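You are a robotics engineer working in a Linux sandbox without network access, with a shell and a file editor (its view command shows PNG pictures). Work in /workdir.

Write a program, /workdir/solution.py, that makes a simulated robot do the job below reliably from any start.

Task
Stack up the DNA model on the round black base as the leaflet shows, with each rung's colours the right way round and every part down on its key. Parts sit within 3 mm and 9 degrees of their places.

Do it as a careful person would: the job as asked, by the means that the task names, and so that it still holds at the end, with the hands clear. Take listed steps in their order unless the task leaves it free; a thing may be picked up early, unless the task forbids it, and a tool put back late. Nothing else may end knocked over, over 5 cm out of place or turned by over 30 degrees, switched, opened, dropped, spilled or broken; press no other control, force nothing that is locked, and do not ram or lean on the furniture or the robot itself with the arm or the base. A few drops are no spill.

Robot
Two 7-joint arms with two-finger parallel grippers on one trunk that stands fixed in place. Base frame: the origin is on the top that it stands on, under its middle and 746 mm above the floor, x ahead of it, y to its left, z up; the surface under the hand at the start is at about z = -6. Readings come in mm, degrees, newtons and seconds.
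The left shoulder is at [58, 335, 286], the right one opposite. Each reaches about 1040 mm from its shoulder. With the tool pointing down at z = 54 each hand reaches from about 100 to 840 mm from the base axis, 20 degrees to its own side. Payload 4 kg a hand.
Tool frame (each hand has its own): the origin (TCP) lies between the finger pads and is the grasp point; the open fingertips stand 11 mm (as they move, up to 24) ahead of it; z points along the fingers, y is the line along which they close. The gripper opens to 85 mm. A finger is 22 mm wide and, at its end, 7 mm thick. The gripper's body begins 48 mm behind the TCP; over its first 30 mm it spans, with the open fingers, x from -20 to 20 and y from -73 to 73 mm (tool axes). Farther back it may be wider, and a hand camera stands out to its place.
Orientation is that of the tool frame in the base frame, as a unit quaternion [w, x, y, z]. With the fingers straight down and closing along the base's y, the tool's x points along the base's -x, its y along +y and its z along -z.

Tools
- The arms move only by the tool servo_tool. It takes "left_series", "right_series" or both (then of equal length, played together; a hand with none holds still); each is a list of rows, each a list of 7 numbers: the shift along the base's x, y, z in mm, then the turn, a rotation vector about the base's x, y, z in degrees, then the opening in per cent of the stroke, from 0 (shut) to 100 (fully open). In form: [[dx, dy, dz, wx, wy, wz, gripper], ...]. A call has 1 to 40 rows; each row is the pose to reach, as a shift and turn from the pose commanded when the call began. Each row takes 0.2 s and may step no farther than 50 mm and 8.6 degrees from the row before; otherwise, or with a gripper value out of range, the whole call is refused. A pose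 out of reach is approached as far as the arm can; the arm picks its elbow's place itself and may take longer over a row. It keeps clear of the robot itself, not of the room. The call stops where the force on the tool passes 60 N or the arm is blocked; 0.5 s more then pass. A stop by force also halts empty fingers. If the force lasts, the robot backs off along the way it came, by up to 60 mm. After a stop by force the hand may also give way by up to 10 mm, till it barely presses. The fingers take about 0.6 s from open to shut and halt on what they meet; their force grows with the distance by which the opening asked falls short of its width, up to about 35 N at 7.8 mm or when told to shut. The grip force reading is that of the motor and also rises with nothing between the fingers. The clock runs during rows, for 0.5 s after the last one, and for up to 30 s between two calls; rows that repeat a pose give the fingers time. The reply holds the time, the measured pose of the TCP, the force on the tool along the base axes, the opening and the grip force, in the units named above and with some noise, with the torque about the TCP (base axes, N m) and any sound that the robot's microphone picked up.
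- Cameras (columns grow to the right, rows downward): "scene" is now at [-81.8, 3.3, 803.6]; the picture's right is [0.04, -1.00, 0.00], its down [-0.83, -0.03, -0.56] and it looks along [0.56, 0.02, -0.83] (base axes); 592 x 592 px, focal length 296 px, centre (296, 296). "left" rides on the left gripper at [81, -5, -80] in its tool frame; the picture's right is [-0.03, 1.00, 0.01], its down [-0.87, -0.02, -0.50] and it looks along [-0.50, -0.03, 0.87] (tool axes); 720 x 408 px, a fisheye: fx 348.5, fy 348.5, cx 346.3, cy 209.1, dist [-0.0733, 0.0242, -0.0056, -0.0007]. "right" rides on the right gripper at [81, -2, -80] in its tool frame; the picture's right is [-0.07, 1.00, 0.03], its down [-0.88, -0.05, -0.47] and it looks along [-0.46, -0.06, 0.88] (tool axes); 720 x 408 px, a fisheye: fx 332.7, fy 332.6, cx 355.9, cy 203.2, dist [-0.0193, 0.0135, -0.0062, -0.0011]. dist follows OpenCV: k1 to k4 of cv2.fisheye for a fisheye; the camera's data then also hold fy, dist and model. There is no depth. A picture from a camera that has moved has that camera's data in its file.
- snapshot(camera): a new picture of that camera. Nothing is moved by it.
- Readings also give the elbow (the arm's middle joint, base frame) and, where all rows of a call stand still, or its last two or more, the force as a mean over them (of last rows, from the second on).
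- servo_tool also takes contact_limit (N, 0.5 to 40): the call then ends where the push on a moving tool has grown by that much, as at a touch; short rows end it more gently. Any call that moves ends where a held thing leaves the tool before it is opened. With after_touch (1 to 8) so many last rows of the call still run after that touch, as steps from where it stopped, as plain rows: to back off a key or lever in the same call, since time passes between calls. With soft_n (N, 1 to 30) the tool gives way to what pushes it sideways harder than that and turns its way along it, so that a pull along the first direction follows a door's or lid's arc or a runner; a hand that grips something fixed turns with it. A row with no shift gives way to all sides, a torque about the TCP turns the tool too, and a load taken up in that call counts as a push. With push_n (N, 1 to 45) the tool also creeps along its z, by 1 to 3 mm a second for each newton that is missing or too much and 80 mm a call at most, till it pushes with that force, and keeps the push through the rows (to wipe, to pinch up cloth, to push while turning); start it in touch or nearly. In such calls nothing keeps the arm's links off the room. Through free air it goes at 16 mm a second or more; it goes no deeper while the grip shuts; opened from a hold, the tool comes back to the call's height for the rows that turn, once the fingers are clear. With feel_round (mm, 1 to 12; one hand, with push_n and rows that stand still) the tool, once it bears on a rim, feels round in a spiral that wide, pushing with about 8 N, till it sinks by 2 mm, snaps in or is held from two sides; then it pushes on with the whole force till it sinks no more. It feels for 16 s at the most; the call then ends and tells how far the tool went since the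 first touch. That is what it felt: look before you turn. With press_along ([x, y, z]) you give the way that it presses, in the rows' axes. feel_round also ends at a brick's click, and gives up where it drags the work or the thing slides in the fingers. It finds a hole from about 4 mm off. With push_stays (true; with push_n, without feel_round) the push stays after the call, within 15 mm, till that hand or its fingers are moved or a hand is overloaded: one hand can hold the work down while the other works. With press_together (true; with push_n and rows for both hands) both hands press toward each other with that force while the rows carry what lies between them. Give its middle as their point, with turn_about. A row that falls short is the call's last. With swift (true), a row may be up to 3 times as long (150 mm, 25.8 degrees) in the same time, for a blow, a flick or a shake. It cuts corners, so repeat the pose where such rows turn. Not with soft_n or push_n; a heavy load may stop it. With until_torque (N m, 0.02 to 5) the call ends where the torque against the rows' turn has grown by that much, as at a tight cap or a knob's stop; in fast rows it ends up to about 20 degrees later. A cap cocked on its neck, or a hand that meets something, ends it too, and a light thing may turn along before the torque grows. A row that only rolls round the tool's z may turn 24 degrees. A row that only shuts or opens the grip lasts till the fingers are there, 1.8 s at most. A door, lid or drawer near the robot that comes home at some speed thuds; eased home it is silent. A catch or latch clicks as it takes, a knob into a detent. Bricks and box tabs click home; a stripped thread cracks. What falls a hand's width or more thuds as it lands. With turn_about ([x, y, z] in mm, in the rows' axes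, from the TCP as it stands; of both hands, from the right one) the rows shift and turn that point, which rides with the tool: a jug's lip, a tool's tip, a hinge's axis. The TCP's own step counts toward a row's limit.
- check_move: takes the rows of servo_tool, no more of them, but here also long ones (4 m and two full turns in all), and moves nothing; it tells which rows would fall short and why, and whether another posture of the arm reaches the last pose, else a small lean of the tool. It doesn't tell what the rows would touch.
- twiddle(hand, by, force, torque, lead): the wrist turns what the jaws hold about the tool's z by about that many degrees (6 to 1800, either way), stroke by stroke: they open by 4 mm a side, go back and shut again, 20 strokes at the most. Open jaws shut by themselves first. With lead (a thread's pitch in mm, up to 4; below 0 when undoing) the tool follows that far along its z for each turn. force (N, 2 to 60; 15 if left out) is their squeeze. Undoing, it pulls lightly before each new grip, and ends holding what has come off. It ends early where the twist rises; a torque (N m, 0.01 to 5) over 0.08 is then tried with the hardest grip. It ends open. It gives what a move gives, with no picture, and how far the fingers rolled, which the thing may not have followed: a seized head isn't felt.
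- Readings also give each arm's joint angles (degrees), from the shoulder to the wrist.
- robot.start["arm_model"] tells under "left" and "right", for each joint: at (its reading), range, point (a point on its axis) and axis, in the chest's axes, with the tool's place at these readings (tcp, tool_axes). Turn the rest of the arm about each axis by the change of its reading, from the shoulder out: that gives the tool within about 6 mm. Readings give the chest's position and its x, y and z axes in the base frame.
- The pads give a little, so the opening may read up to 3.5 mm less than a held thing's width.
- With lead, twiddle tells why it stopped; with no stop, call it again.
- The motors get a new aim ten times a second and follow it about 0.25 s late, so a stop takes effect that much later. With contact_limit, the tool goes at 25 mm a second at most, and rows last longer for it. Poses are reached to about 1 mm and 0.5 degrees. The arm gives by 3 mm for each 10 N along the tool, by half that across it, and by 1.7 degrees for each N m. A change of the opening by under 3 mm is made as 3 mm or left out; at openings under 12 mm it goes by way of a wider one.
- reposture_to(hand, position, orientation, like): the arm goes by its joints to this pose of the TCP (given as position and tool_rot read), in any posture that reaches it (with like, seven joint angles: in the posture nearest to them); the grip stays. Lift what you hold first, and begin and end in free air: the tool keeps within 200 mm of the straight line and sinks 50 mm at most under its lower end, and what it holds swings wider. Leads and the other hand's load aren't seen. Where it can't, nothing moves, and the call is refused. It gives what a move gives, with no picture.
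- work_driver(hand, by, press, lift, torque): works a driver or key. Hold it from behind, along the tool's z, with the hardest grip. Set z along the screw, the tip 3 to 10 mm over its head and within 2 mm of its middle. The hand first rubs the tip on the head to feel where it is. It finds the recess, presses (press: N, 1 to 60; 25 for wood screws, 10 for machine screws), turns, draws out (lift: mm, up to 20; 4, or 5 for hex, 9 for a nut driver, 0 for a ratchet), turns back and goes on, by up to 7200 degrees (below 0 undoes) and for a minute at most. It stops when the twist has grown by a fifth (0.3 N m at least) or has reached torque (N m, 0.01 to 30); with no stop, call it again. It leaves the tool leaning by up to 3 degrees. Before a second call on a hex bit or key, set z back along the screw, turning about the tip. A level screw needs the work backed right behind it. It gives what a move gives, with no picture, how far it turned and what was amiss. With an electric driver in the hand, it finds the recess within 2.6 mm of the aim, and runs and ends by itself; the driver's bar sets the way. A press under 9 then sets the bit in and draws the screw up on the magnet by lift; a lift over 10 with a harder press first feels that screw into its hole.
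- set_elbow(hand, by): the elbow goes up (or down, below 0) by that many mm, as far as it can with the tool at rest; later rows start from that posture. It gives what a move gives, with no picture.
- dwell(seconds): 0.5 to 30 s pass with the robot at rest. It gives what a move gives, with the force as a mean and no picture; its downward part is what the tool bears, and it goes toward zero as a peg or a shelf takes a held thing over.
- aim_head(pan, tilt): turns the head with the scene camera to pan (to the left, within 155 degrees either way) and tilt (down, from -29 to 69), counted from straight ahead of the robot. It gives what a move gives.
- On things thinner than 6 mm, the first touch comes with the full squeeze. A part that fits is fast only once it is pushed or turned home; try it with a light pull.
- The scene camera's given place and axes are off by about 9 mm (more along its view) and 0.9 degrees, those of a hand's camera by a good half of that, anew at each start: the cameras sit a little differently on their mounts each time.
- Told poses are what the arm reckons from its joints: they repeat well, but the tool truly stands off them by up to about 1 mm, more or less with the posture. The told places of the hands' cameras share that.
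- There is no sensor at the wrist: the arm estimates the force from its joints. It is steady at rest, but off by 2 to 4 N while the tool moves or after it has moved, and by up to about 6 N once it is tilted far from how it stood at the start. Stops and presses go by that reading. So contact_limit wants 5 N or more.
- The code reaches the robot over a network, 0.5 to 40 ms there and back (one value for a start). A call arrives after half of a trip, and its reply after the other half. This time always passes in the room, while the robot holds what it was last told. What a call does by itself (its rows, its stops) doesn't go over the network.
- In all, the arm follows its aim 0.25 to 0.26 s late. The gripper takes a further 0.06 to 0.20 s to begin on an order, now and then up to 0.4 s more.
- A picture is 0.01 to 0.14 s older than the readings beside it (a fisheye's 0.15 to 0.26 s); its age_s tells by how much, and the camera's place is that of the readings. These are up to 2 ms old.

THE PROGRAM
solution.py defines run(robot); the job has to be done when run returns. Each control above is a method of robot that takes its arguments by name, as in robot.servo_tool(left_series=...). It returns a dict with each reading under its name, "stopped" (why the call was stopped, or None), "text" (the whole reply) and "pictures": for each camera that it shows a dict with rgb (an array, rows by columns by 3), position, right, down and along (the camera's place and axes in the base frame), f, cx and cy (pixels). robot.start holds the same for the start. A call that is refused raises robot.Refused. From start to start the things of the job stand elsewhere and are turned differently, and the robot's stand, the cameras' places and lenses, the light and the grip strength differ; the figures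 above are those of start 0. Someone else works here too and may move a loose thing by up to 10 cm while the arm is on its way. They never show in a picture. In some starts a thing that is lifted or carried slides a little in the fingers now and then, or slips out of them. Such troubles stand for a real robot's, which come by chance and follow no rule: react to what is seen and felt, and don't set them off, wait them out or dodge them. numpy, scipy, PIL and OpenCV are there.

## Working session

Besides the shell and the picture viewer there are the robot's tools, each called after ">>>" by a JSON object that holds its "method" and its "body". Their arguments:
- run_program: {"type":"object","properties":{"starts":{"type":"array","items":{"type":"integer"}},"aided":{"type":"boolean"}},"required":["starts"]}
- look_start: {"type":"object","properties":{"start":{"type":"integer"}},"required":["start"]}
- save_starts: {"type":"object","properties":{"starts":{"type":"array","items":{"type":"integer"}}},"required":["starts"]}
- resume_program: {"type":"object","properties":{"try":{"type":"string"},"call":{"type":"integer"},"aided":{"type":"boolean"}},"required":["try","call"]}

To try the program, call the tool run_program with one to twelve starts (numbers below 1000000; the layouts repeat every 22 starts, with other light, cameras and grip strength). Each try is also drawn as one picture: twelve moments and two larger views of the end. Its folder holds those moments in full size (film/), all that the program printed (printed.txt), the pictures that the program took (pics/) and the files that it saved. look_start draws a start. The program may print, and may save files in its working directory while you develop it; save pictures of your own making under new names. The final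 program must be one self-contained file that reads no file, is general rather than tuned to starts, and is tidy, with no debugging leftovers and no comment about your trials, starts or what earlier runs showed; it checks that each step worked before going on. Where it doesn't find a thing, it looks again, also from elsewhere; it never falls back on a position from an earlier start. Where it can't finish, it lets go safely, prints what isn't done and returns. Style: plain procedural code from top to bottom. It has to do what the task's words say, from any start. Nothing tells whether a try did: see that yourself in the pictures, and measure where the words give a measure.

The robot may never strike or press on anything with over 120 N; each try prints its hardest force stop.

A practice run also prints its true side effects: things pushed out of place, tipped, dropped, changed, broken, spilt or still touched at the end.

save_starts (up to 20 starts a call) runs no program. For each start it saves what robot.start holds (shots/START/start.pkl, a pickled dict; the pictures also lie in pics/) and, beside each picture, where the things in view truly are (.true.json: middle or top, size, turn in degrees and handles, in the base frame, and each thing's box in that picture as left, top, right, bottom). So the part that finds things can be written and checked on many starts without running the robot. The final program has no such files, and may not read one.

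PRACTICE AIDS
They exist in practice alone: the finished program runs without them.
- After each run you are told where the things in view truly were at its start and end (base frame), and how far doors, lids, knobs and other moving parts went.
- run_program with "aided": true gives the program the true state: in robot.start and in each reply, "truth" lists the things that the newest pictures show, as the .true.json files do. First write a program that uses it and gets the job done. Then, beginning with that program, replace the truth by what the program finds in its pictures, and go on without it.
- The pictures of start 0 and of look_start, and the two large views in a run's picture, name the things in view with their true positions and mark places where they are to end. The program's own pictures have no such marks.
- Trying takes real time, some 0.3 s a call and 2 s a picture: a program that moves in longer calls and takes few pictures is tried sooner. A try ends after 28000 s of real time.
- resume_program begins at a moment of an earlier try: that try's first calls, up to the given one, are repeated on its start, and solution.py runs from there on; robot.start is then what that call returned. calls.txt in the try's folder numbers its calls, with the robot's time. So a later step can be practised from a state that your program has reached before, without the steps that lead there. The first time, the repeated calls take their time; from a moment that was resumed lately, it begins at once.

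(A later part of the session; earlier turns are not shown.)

```bash
cd /workdir && ls && wc -l src/* dev/* && cat src/a_head.py src/b_geom.py
```

```text
chk.py
dev
geo.py
geo0.pkl
lf.py
lf2.py
mont.py
pics
runs
shots
solution.py
src
start0
t_scene.py
tab.py
v
   53 src/a_head.py
  181 src/b_geom.py
  308 src/c_vision.py
  220 src/d_motion.py
  212 src/e_survey.py
   23 dev/ex1.py
   39 dev/ex2.py
   49 dev/ex3.py
   18 dev/front.py
   29 dev/log.py
   35 dev/mot0.py
 1167 total
"""Stacks the DNA model on its base in the order that the leaflet shows.

The head camera finds the base and the leaflet. Each hand then calibrates its camera on the base,
one hand reads the leaflet, and both survey the parts. Every part is measured close up, taken by
its hub, measured again in the fingers and lowered onto the key by touch; its seat is checked by
depth and by sight before the next one is fetched. Units are mm, degrees and newtons.
"""
import cv2
import numpy as np
from scipy.optimize import least_squares
from scipy.spatial.transform import Rotation

HANDS = ("left", "right")
UP = np.array([0.0, 0.0, 1.0])

# The kit at nominal size; its true scale is measured on the base.
BASE_RADIUS, BASE_RIM, BASE_TOP, POST_TOP = 65.0, 15.2, 18.6, 29.8
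LABEL = ((-35.1, -47.1), (35.1, -47.1), (35.1, -32.9), (-35.1, -32.9))
HUB_RADIUS, HUB_HEIGHT = 12.5, 10.0
KEY_LENGTH, KEY_WIDTH, KEY_HEIGHT = 18.0, 7.0, 6.2
RUNG_REACH, RUNG_HEIGHT = 58.5, 21.0
TWIST = 36.0
BOARD_HEIGHT = 8.0

# Hue, its spread and the least saturation of each colour.
COLOURS = {"red": (355, 16, 0.4), "green": (125, 38, 0.28), "blue": (217, 20, 0.42),
           "yellow": (50, 13, 0.42), "purple": (268, 24, 0.25), "wood": (32, 15, 0.2)}
PARTNER = {"red": "green", "green": "red", "yellow": "blue", "blue": "yellow"}
# A rung is named after the colour of the arm along its x axis.
RUNGS = ("green", "blue")

# The leaflet's print, measured from the middle of its foot: the pictured bases (middle, half
# axes, darkness), and in each step the new rung's two arms, the one that leads the helix first.
SHEET_WIDTH, SHEET_HEIGHT, SHEET_SLOPE, SHEET_DEPTH = 420.0, 298.0, 60.0, 195.0
SHEET_DISCS = ((-151.5, 215.5, 36.6, 30.0, 1.0), (-51.3, 213.6, 34.9, 28.7, 0.5), (49.4, 208.2, 28.2, 22.8, 0.5),
               (150.4, 204.8, 23.9, 19.1, 0.5), (-151.5, 115.9, 22.0, 17.9, 0.5), (-50.9, 115.6, 21.8, 17.8, 0.5),
               (49.9, 116.2, 22.6, 18.3, 0.5), (150.9, 113.5, 19.3, 15.6, 0.5), (-153.8, 25.5, 17.1, 14.4, 0.5),
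               (-26.0, 29.8, 23.4, 18.6, 1.0), (125.7, 44.8, 34.4, 34.1, 0.8))
SHEET_ARMS = (((-36.3, 231.1), (-66.8, 240.1)), ((62.3, 233.7), (36.6, 228.9)), ((158.6, 236.4), (143.6, 223.1)),
              ((-151.0, 151.2), (-152.5, 132.7)), ((-57.9, 153.4), (-44.7, 139.4)), ((39.4, 154.7), (59.7, 148.7)),
              ((141.7, 145.4), (159.5, 148.9)), ((-159.1, 54.6), (-148.1, 64.3)))

# The arms, and a hand as balls in its tool frame (x, y, z, radius), the fingertips first.
SHOULDER = {"left": np.array([58.0, 335.0, 286.0]), "right": np.array([58.0, -335.0, 286.0])}
UPPER_ARM, FOREARM, WRIST_TO_TCP = 421.0, 314.0, 310.0
NEAREST_WRIST, FARTHEST_WRIST = 251.0, 712.0
HAND_BALLS = np.array([(0, 24, 10, 14), (0, -24, 10, 14), (0, 32, -18, 20), (0, -32, -18, 20),
                       (0, 42, -42, 23), (0, -42, -42, 23), (0, 44, -68, 25), (0, -44, -68, 25),
                       (0, 0, -100, 46), (0, 0, -160, 48), (0, 0, -230, 48), (0, 0, -310, 55),
                       (90, 0, -95, 32), (58, 25, -160, 30), (58, -25, -160, 30), (-58, 0, -135, 32)], float)
STROKE = 85.0
# The part of the table that is searched: least and greatest x and y.
TABLE_AREA = ((70.0, -560.0), (640.0, 660.0))


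# ---------------------------------------------------------------- frames and cameras

def turn(axis, degrees):
    """Rotation matrix about the x, y or z axis."""
    c, s = np.cos(np.radians(degrees)), np.sin(np.radians(degrees))
    if axis == "x":
        return np.array([[1, 0, 0], [0, c, -s], [0, s, c]])
    if axis == "y":
        return np.array([[c, 0, s], [0, 1, 0], [-s, 0, c]])
    return np.array([[c, -s, 0], [s, c, 0], [0, 0, 1]])


def frame(position=(0, 0, 0), rotation=None):
    pose = np.eye(4)
    pose[:3, 3] = position
    if rotation is not None:
        pose[:3, :3] = rotation
    return pose


def inverse(pose):
    return frame(-pose[:3, :3].T @ pose[:3, 3], pose[:3, :3].T)


def apply(pose, points):
    return np.asarray(points, float) @ pose[:3, :3].T + pose[:3, 3]


def shifted(pose, by):
    return frame(pose[:3, 3] + by, pose[:3, :3])


def nudged(pose, change):
    """The pose shifted (mm) and turned (degrees) about its own origin, in the outer axes."""
    spin = cv2.Rodrigues(np.radians(np.asarray(change[3:6], float)))[0]
    return frame(pose[:3, 3] + change[:3], spin @ pose[:3, :3])


def difference(pose, origin):
    """The change that nudges origin to pose."""
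    spin = Rotation.from_matrix(pose[:3, :3] @ origin[:3, :3].T).as_rotvec(degrees=True)
    return np.r_[pose[:3, 3] - origin[:3, 3], spin]


def wrap(degrees, period=360.0):
    return (degrees + period / 2) % period - period / 2


def heading(vector):
    return float(np.degrees(np.arctan2(vector[1], vector[0])))


def yaw_of(pose):
    return heading(pose[:3, 0])


def tilt_of(pose):
    return float(np.degrees(np.arccos(np.clip(pose[2, 2], -1, 1))))


def upright(position, yaw):
    return frame(position, turn("z", yaw))


def tool_axes(yaw, lean=0.0):
    """Fingers down, the camera toward yaw, the wrist leaning that way by lean."""
    return turn("z", yaw) @ turn("y", lean) @ np.diag([1.0, -1.0, -1.0])


def camera_frame(picture):
    axes = np.column_stack([picture["right"], picture["down"], picture["along"]])
    return frame(picture["position"], Rotation.from_matrix(axes).as_matrix())


def balanced(rgb):
    """The picture as floats, with the colour cast taken out of its greys."""
    image = rgb.astype(np.float32) / 255
    some = image[::4, ::4].reshape(-1, 3)
    some = some[(some.min(1) > 0.15) & (some.max(1) < 0.97)]
    tint = np.log(some) - np.log(some).mean(1, keepdims=True)
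    cast = np.zeros(3)
    for radius in (0.22, 0.18, 0.14, 0.1, 0.08):
        near = np.linalg.norm(tint - cast, axis=1) < radius
        if near.sum() > 200:
            cast = np.median(tint[near], axis=0)
    return image * np.exp(-cast).astype(np.float32)


def make_view(picture, pose=None, tool=None, opening=None):
    """A picture with its lens, its camera's pose and, for a hand, where the fingers are."""
    return {"image": cv2.GaussianBlur(balanced(picture["rgb"]), (0, 0), 0.7),
            "pose": camera_frame(picture) if pose is None else pose,
            "focal": np.array([picture["f"], picture.get("fy", picture["f"])]),
            "centre": np.array([picture["cx"], picture["cy"]]) - 0.5,
            "dist": picture.get("dist"), "tool": tool, "opening": opening}


def project(view, points):
    """Pixels of points of the base frame; what lies behind the camera lands far outside."""
    local = (np.asarray(points, float) - view["pose"][:3, 3]) @ view["pose"][:3, :3]
    off = np.maximum(np.hypot(local[..., 0], local[..., 1]), 1e-9)
    angle = np.arctan2(off, local[..., 2])
    if view["dist"] is None:
        radius = np.tan(np.minimum(angle, 1.5))
    else:
        k, square = view["dist"], angle ** 2
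        radius = angle * (1 + square * (k[0] + square * (k[1] + square * (k[2] + square * k[3]))))
        radius = np.where(angle < 1.2, radius, 10 * angle)
    return view["centre"] + view["focal"] * local[..., :2] * (radius / off)[..., None]


def sample(image, pixels):
    """The image at an array of pixels with two leading axes."""
    pixels = pixels.astype(np.float32)
    return cv2.remap(image, pixels[..., 0], pixels[..., 1], cv2.INTER_LINEAR,
                     borderMode=cv2.BORDER_REPLICATE)


def crosses_box(eye, points, low, high):
    """Which of the lines from the eye to the points pass through the box."""
    span = points - eye
    span = np.where(np.abs(span) < 1e-9, 1e-9, span)
    first, second = (np.asarray(low) - eye) / span, (np.asarray(high) - eye) / span
    enter, leave = np.minimum(first, second).max(-1), np.maximum(first, second).min(-1)
    return (enter < leave) & (enter < 1) & (leave > 0)


def in_sight(view, points):
    """Which points fall inside the picture and are not behind the camera's own hand."""
    points = np.asarray(points, float)
    pixels = project(view, points)
    size = np.array(view["image"].shape[1::-1])
    seen = ((pixels > 3) & (pixels < size - 4)).all(-1)
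    if view["tool"] is None:
        return seen
    seen &= np.linalg.norm((pixels - view["centre"]) / view["focal"], axis=-1) < 0.98
    to_tool = inverse(view["tool"])
    eye, local = apply(to_tool, view["pose"][:3, 3]), apply(to_tool, points)
    half, tip = view["opening"] / 2, fingertip(view["opening"])
    for side in np.array([[1, 1, 1], [1, -1, 1]]):
        seen &= ~crosses_box(eye * side, local * side, (-12, half - 0.7, -20), (12, half + 14, tip + 1))
        seen &= ~crosses_box(eye * side, local * side, (-19, half - 0.7, -60), (19, half + 36, tip - 37))
    return seen & ~crosses_box(eye, local, (-22, -75, -90), (22, 75, -46))


def fingertip(opening):
    """How far the fingertips stand ahead of the TCP at this opening."""
    return float(np.interp(opening, (0, 25, 41, 60, 85), (24.2, 23.8, 22.4, 19.0, 11.0)))


def hue_sat_val(image):
    return cv2.split(cv2.cvtColor(np.ascontiguousarray(image, np.float32), cv2.COLOR_RGB2HSV))


def colour_masks(image):
    hue, sat, val = hue_sat_val(image)
    return {name: (np.abs(wrap(hue - middle)) < spread) & (sat > least) & (val > 0.12)
            for name, (middle, spread, least) in COLOURS.items()}


def plan_view(view, low, high, height, pitch):
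    """The picture laid on a level plane: the image, the point of each pixel, and which are seen."""
    x, y = np.meshgrid(np.arange(low[0], high[0], pitch), np.arange(low[1], high[1], pitch), indexing="ij")
    points = np.dstack([x, y, np.full(x.shape, float(height))])
    return sample(view["image"], project(view, points)), points, in_sight(view, points)


def blobs(mask, points, least, most):
    """The points of each connected patch whose area (mm2) lies between least and most."""
    cell = np.linalg.norm(points[1, 0] - points[0, 0]) ** 2
    count, labels, stats, _ = cv2.connectedComponentsWithStats(mask.astype(np.uint8))
    return [points[labels == k] for k in range(1, count) if least < stats[k, 4] * cell < most]


def long_axis(points):
    """Direction of a level patch, with its length and width as a rectangle."""
    spread, axes = np.linalg.eigh(np.cov(points[:, :2].T))
    width, length = np.sqrt(12 * np.maximum(spread, 0))
    return np.r_[axes[:, 1], 0], length, width
```

```bash
cd /workdir && cat src/c_vision.py
```

```text
# ---------------------------------------------------------------- fitting shapes to edges

def oval_edge(middle, radii, count, first=0.0, last=360.0):
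    """Points and tangents along a level ellipse."""
    angle = np.radians(first + (last - first) * (np.arange(count) + 0.5) / count)
    a, b = np.broadcast_to(radii, 2)
    points = np.asarray(middle, float) + np.c_[a * np.cos(angle), b * np.sin(angle), 0 * angle]
    return np.c_[points, -a * np.sin(angle), b * np.cos(angle), 0 * angle]


def line_edge(start, end, count):
    start, end = np.asarray(start, float), np.asarray(end, float)
    points = start + (end - start) * np.linspace(0.1, 0.9, count)[:, None]
    return np.c_[points, np.tile(end - start, (count, 1))]


def ball_edge(middle, radius, eye):
    toward = (eye - middle) / np.linalg.norm(eye - middle)
    first = np.cross(toward, (1, 0.1, 0))
    first /= np.linalg.norm(first)
    axes = np.array([first, np.cross(toward, first), toward])
    ring = oval_edge((0, 0, 0), radius, 18)
    return np.c_[middle + ring[:, :3] @ axes, ring[:, 3:] @ axes]


def polygon_edge(corners, height, counts):
    return np.vstack([line_edge((*corners[k], height), (*corners[(k + 1) % 4], height), counts[k % 2])
                      for k in range(4)])


def unhidden(edge, eye, boxes, yaw=0.0):
    """The edge without what lies behind these boxes, which stand turned by yaw."""
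    axes = turn("z", yaw)
    for low, high in boxes:
        edge = edge[~crosses_box(eye @ axes, edge[:, :3] @ axes, low, high)]
    return edge


def hub_edge(top, key_yaw, eye):
    half = np.array([KEY_LENGTH / 2 + 0.4, KEY_WIDTH / 2 + 0.4, 0])
    key = (top * UP - half, (top + KEY_HEIGHT) * UP + half)
    return unhidden(oval_edge((0, 0, top), HUB_RADIUS, 48), eye, [key], key_yaw)


def rung_half_edge(eye):
    """The outline of the arm along +x, with its two balls."""
    hub, arm = ((-12, -11, 0), (12, 11, 12)), ((12, -7, 1), (48.5, 7, 9.3))
    ball, rod = ((43, 9, 9.5), (56, 21.5, 21)), ((47, 3, 5), (54, 10, 13))
    sides = []
    for y in (-6.6, 6.6):
        z = 1.8 if eye[1] * np.sign(y) > 6.6 else 9.1
        sides.append(line_edge((13, y, z), (48, y, z), 12))
    purple = ball_edge(np.array([49.5, 15.3, 15.2]), 5.7, eye)
    black = ball_edge(np.array([52.1, 0, 4.6]), 6.1, eye)
    return np.vstack([unhidden(np.vstack(sides), eye, [hub, ball, rod]),
                      unhidden(black[black[:, 0] > 49.5], eye, [hub, arm, ball, rod]),
                      unhidden(purple, eye, [((46, 19, 16), (51, 24.5, 21))])])


def outline(kind, eye):
    """The edges of a thing as seen from the eye, in its own frame: rows of point and tangent."""
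    if kind == "leaflet":
        half = SHEET_WIDTH / 2
        edges = [polygon_edge(((-half, 0), (half, 0), (half, SHEET_HEIGHT), (-half, SHEET_HEIGHT)), 0, (24, 24))]
        edges += [oval_edge((x, y, 0), (a, b), 20, 150, 390) for x, y, a, b, _ in SHEET_DISCS]
    elif kind == "base":
        edges = [oval_edge((0, 0, BASE_RIM), BASE_RADIUS - 0.2, 80), polygon_edge(LABEL, BASE_TOP, (18, 6)),
                 oval_edge((40, 0, BASE_TOP), 5, 20), hub_edge(POST_TOP, 0, eye)]
    elif kind == "spacer":
        edges = [hub_edge(HUB_HEIGHT, 0, eye)]
        away = np.hypot(eye[0], eye[1])
        if away > 3 * HUB_RADIUS:
            front, spread = heading(eye), np.degrees(np.arccos(HUB_RADIUS / away))
            edges.append(oval_edge((0, 0, 0), HUB_RADIUS, 14, front - spread, front + spread))
            for side in (-spread, spread):
                foot = turn("z", front + side)[:, 0] * HUB_RADIUS
                edges.append(line_edge(foot, foot + HUB_HEIGHT * UP, 3))
    else:
        mirror = np.array([-1, -1, 1])
        edges = [hub_edge(HUB_HEIGHT, TWIST, eye), rung_half_edge(eye),
                 rung_half_edge(eye * mirror) * np.tile(mirror, 2)]
    return np.vstack(edges)


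def match_edges(kind, view, pose, scale, reach):
    """Looks across each model edge for the picture's edge within reach (pixels).

    Gives the model points, the pixels found, the edge normals and a weight for each.
    """
    edge = outline(kind, apply(inverse(pose), view["pose"][:3, 3]) / scale)
    local = edge[:, :3] * scale
    points = apply(pose, local)
    pixels = project(view, points)
    along = project(view, points + 0.01 * edge[:, 3:] @ pose[:3, :3].T) - pixels
    along /= np.linalg.norm(along, axis=1, keepdims=True) + 1e-12
    normal = along[:, ::-1] * (1, -1)
    steps = np.arange(-reach - 1, reach + 1.01, 0.5)
    line = pixels[:, None] + normal[:, None] * steps[None, :, None]
    profile = sum(sample(view["image"], line + k * along[:, None]) for k in (-1, 0, 1)) / 3
    slope = np.linalg.norm(profile[:, 2:] - profile[:, :-2], axis=2)
    peak = (slope[:, 1:-1] >= slope[:, 2:]) & (slope[:, 1:-1] > slope[:, :-2])
    steps = steps[2:-2]
    merit = slope[:, 1:-1] * peak * np.exp(-0.5 * (steps / reach) ** 2)
    row, best = np.arange(len(merit)), merit.argmax(1)
    before, at, after = slope[row, best], slope[row, best + 1], slope[row, best + 2]
    offset = steps[best] + peak[row, best] * 0.25 * (before - after) / np.minimum(before - 2 * at + after, -1e-6)
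    weight = np.clip(merit[row, best] / 0.04, 0, 1) ** 2
    seen = in_sight(view, points)
    return local[seen], (pixels + normal * offset[:, None])[seen], normal[seen], weight[seen]


def edge_errors(views, matches, pose, grow=1.0):
    return np.concatenate([((project(view, apply(pose, local * grow)) - found) * normal).sum(1)
                           for view, (local, found, normal, _) in zip(views, matches)])


def fit(kind, views, guess, scale, slack, reaches=(7, 5, 3, 2, 1.5)):
    """Fits a thing's outline to the views; slack tells how far each coordinate may be off the guess.

    Gives the pose and, of the worst view, the share of the outline that lies on an edge.
    """
    pose, firmness = guess, 1 / np.asarray(slack, float) ** 2
    for reach in reaches:
        matches = [match_edges(kind, view, pose, scale, reach) for view in views]
        weight = np.concatenate([match[3] for match in matches])
        if weight.sum() < 6:
            return guess, 0.0
        error = edge_errors(views, matches, pose)
        slopes = np.array([edge_errors(views, matches, nudged(pose, 0.01 * axis)) - error
                           for axis in np.eye(6)]).T / 0.01
        change, trust = np.zeros(6), weight
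        for _ in range(6):
            change = -np.linalg.solve(slopes.T @ (slopes * trust[:, None]) + np.diag(firmness),
                                      slopes.T @ (trust * error) + firmness * difference(pose, guess))
            trust = weight / (1 + ((error + slopes @ change) / (0.45 * reach)) ** 2) ** 2
        pose = nudged(pose, change)
    shares = [np.sum((np.abs(edge_errors([view], [match], pose)) < 1) * np.sqrt(match[3])) / max(len(match[3]), 25)
              for view, match in zip(views, matches)]
    return pose, float(min(shares))


def key_direction(views, pose, scale):
    """The yaw of a spacer's key within the pose's frame, by its long edges, and how clear it is."""
    span = np.arange(-13, 13.01, 0.33)
    along, across = np.meshgrid(np.arange(-7, 7.01, 0.5), span, indexing="ij")
    angles = np.arange(0, 180, 2.0)
    merit = np.zeros(len(angles))
    for view in views:
        eye = apply(inverse(pose), view["pose"][:3, 3]) / scale
        height = HUB_HEIGHT + KEY_HEIGHT / 2
        shade = np.log(view["image"].mean(2) + 0.08)
        for k, angle in enumerate(angles):
            local = np.dstack([along, across, np.full(along.shape, height)]) @ turn("z", angle).T
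            on_hub = local + (local - eye) * (height - HUB_HEIGHT) / (eye[2] - height)
            inside = np.clip(HUB_RADIUS - 1 - np.hypot(on_hub[..., 0], on_hub[..., 1]), 0, 1)
            sideways = abs(eye @ turn("z", angle)[:, 1]) / (eye[2] - height)
            inside *= np.clip(KEY_WIDTH / 2 + sideways * KEY_HEIGHT / 2 + 2 - np.abs(across), 0, 1)
            patch = sample(shade, project(view, apply(pose, local * scale)))
            step = np.gradient(patch - cv2.GaussianBlur(patch, (0, 0), 4), axis=1)
            merit[k] += np.sum(np.sum(np.tanh(step / 0.03) * inside, axis=0) ** 2)
    best = int(merit.argmax())
    off = wrap(angles - angles[best], 180)
    weight = np.maximum(merit - 0.85 * merit[best], 0) * (np.abs(off) < 12)
    return angles[best] + weight @ off / weight.sum(), merit[best] / merit[np.abs(off) > 25].max()


# ---------------------------------------------------------------- finding things

def ring_score(shade, seen, radius, softness):
    """For each pixel, how well a circle of that radius (pixels) round it is brighter inside."""
    slope = np.gradient(cv2.GaussianBlur(shade, (0, 0), 1.0))
    size = np.hypot(*slope) + softness
    span = np.arange(-int(radius) - 4, int(radius) + 5)
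    offsets = np.meshgrid(span, span, indexing="ij")
    away = np.hypot(*offsets) + 1e-6
    ring = np.exp(-0.5 * (away - radius) ** 2)
    ring /= ring.sum()
    return -sum(cv2.filter2D((part / size * seen).astype(np.float32), -1, ring * offset / away,
                             borderType=cv2.BORDER_CONSTANT) for part, offset in zip(slope, offsets))


def find_base(view, low, high, table, scales):
    """The dark disc with its yellow label: its pose, its scale and how clear it is."""
    pitch = 2.0
    image, points, seen = plan_view(view, low, high, table + BASE_RIM, pitch)
    dark = -np.log(image.mean(2) + 0.05)
    scores = np.array([ring_score(dark, seen, BASE_RADIUS * scale / pitch, 0.03) for scale in scales])
    size, row, column = np.unravel_index(scores.argmax(), scores.shape)
    middle, scale = np.r_[points[row, column, :2], table], scales[size]
    label = np.array([(x, y, BASE_TOP) for x in np.linspace(-33, 33, 15) for y in (-45, -40, -35)]) * scale
    yaws = np.arange(0, 360, 1.5)
    spots = np.array([apply(upright(middle, yaw), label) for yaw in yaws])
    colour = sample(view["image"], project(view, spots))
    yellow = (colour[..., :2].min(-1) - 0.75 * colour[..., 2]).mean(1)
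    return upright(middle, yaws[yellow.argmax()]), scale, float(scores.max())


def sheet_pose(position, yaw):
    return frame(position, turn("z", yaw) @ turn("x", SHEET_SLOPE))


def find_leaflet(view, table, middle, spread, yaws):
    """The pose of the leaflet's face, by its pattern of dark discs on white, and how well it matches."""
    spots, shades = [], []
    for x, y, a, b, darkness in SHEET_DISCS:
        for dx, dy in ((-0.6, 0), (0.6, -0.2), (0.2, -0.65)):
            spots.append((x + dx * a, y + dy * b, 0))
            shades.append(-darkness)
        spots += [(x - a - 9, y, 0), (x + a + 9, y, 0), (x - a - 4, y - b + 4, 0), (x + a + 4, y - b + 4, 0)]
        shades += [0, 0, 0, 0]
    shades = np.array(shades) - np.mean(shades)
    shades /= np.linalg.norm(shades)
    grey = view["image"].mean(2)
    best, match = sheet_pose((*middle[:2], table), yaws[0]), -1.0
    for pitch in (spread / 25, spread / 125):
        span = np.arange(-spread, spread + 0.1, pitch)
        places = np.array([(middle[0] + x, middle[1] + y, table) for x in span for y in span])
        for yaw in yaws:
            seen = sample(grey, project(view, places[:, None] + apply(sheet_pose((0, 0, 0), yaw), spots)))
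            seen -= seen.mean(1, keepdims=True)
            scores = seen @ shades / (np.linalg.norm(seen, axis=1) + 0.1)
            if scores.max() > match:
                best, match = sheet_pose(places[scores.argmax()], yaw), float(scores.max())
        middle, spread, yaws = best[:3, 3], 2 * pitch, yaw_of(best) + np.arange(-4, 4.1, 1.0)
    return best, match


def read_step(view, sheet, step):
    """The colour that leads in one step of the leaflet, and how clearly it does."""
    spots = apply(sheet, [[(x + dx, y + dy, 0) for dx in (-1, 0, 1) for dy in (-1, 0, 1)]
                          for x, y in SHEET_ARMS[step]])
    if not in_sight(view, spots).all():
        return None, 0.0
    lead, other = np.log(sample(view["image"], project(view, spots)).mean(1) + 0.03)
    tint = lead - other - np.mean(lead - other)
    red, yellow = tint @ (0.77, -0.62, -0.15), tint @ (0.58, 0.21, -0.79)
    clarity = abs(abs(red) - abs(yellow)) / (np.linalg.norm(tint) + 0.15)
    if abs(red) > abs(yellow):
        return ("red" if red > 0 else "green"), clarity
    return ("yellow" if yellow > 0 else "blue"), clarity


def share_of(mask, points, places):
    """The share of these places at which the mask of a plan view is set."""
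    pitch = points[1, 0, 0] - points[0, 0, 0]
    index = np.rint((np.asarray(places)[:, :2] - points[0, 0, :2]) / pitch).astype(int)
    inside = ((index >= 0) & (index < mask.shape)).all(1)
    return mask[index[inside, 0], index[inside, 1]].sum() / len(index)


def spot_rungs(image, points, seen, scale):
    """Rungs in a plan view, as (kind, middle, yaw): a coloured bar, a white hub, the partner's bar."""
    masks = {name: mask & seen for name, mask in colour_masks(image).items()}
    pale = (hue_sat_val(image)[1] < 0.27) & seen
    hub = oval_edge((0, 0, 0), 6 * scale, 12)[:, :3]
    arm = np.array([(x, y, 0) for x in range(18, 44, 3) for y in (-4, 0, 4)]) * scale
    found = []
    for colour in ("blue", "red", "green"):
        solid = cv2.morphologyEx(masks[colour].astype(np.uint8), cv2.MORPH_CLOSE, np.ones((5, 5), np.uint8))
        solid = cv2.morphologyEx(solid, cv2.MORPH_OPEN, np.ones((3, 3), np.uint8))
        partners = points[masks[PARTNER[colour]]]
        for patch in blobs(solid, points, 200, 1100):
            axis, length, width = long_axis(patch)
            if not (22 < length < 56 and 7 < width < 28):
                continue
            near = patch.mean(0)
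            for way in (axis, -axis):
                pose = upright(near + 30 * scale * way, heading(way))
                if (share_of(pale, points, apply(pose, hub)) < 0.7
                        or share_of(masks[PARTNER[colour]], points, apply(pose, arm)) < 0.3):
                    continue
                local = np.abs(apply(inverse(pose), partners) / scale - (30, 0, 0))
                far = partners[(local[:, 0] < 20) & (local[:, 1] < 12)].mean(0)
                kind = colour if colour in RUNGS else PARTNER[colour]
                middle = (near + far) / 2
                if all(np.linalg.norm(middle - other[1]) > 12 for other in found):
                    found.append((kind, middle, heading(near - far) + (0 if kind == colour else 180)))
    return found


def spot_discs(image, points, seen, scale):
    """The middles of white discs of a hub's size in a plan view, leaving out those that bear arms."""
    pitch = points[1, 0, 0] - points[0, 0, 0]
    score = ring_score(np.log(image.min(2) + 0.1), seen, HUB_RADIUS * scale / pitch, 0.012 * pitch)
    peaks = (score == cv2.dilate(score, np.ones((13, 13), np.uint8))) & (score > 0.42) & seen
    masks = colour_masks(image)
    coloured = masks["red"] | masks["green"] | masks["blue"]
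    pale = hue_sat_val(image)[1] < 0.27
    inner, outer = (oval_edge((0, 0, 0), radius * scale, 36)[:, :3] for radius in (7, 17))
    return [middle for middle in points[peaks]
            if share_of(pale, points, middle + inner) > 0.7 and share_of(coloured, points, middle + outer) < 0.08]


def spot_parts(view, low, high, table, scale):
    """The parts that a view shows within an area, each roughly fitted."""
    foot = table + BOARD_HEIGHT * 0.6
    image, points, seen = plan_view(view, low, high, foot + HUB_HEIGHT * scale, 1.25)
    spots = spot_rungs(image, points, seen, scale)
    spots += [("spacer", middle, 0.0) for middle in spot_discs(image, points, seen, scale)
              if all(np.linalg.norm(middle - rung[1]) > 18 for rung in spots)]
    parts = []
    for kind, middle, yaw in spots:
        pose, share = fit(kind, [view], upright((*middle[:2], foot), yaw), scale, (8, 8, 0.5, 2, 2, 10), (5, 3, 2))
        if share > 0.35:
            parts.append({"kind": kind, "pose": pose, "share": share})
    return parts
```

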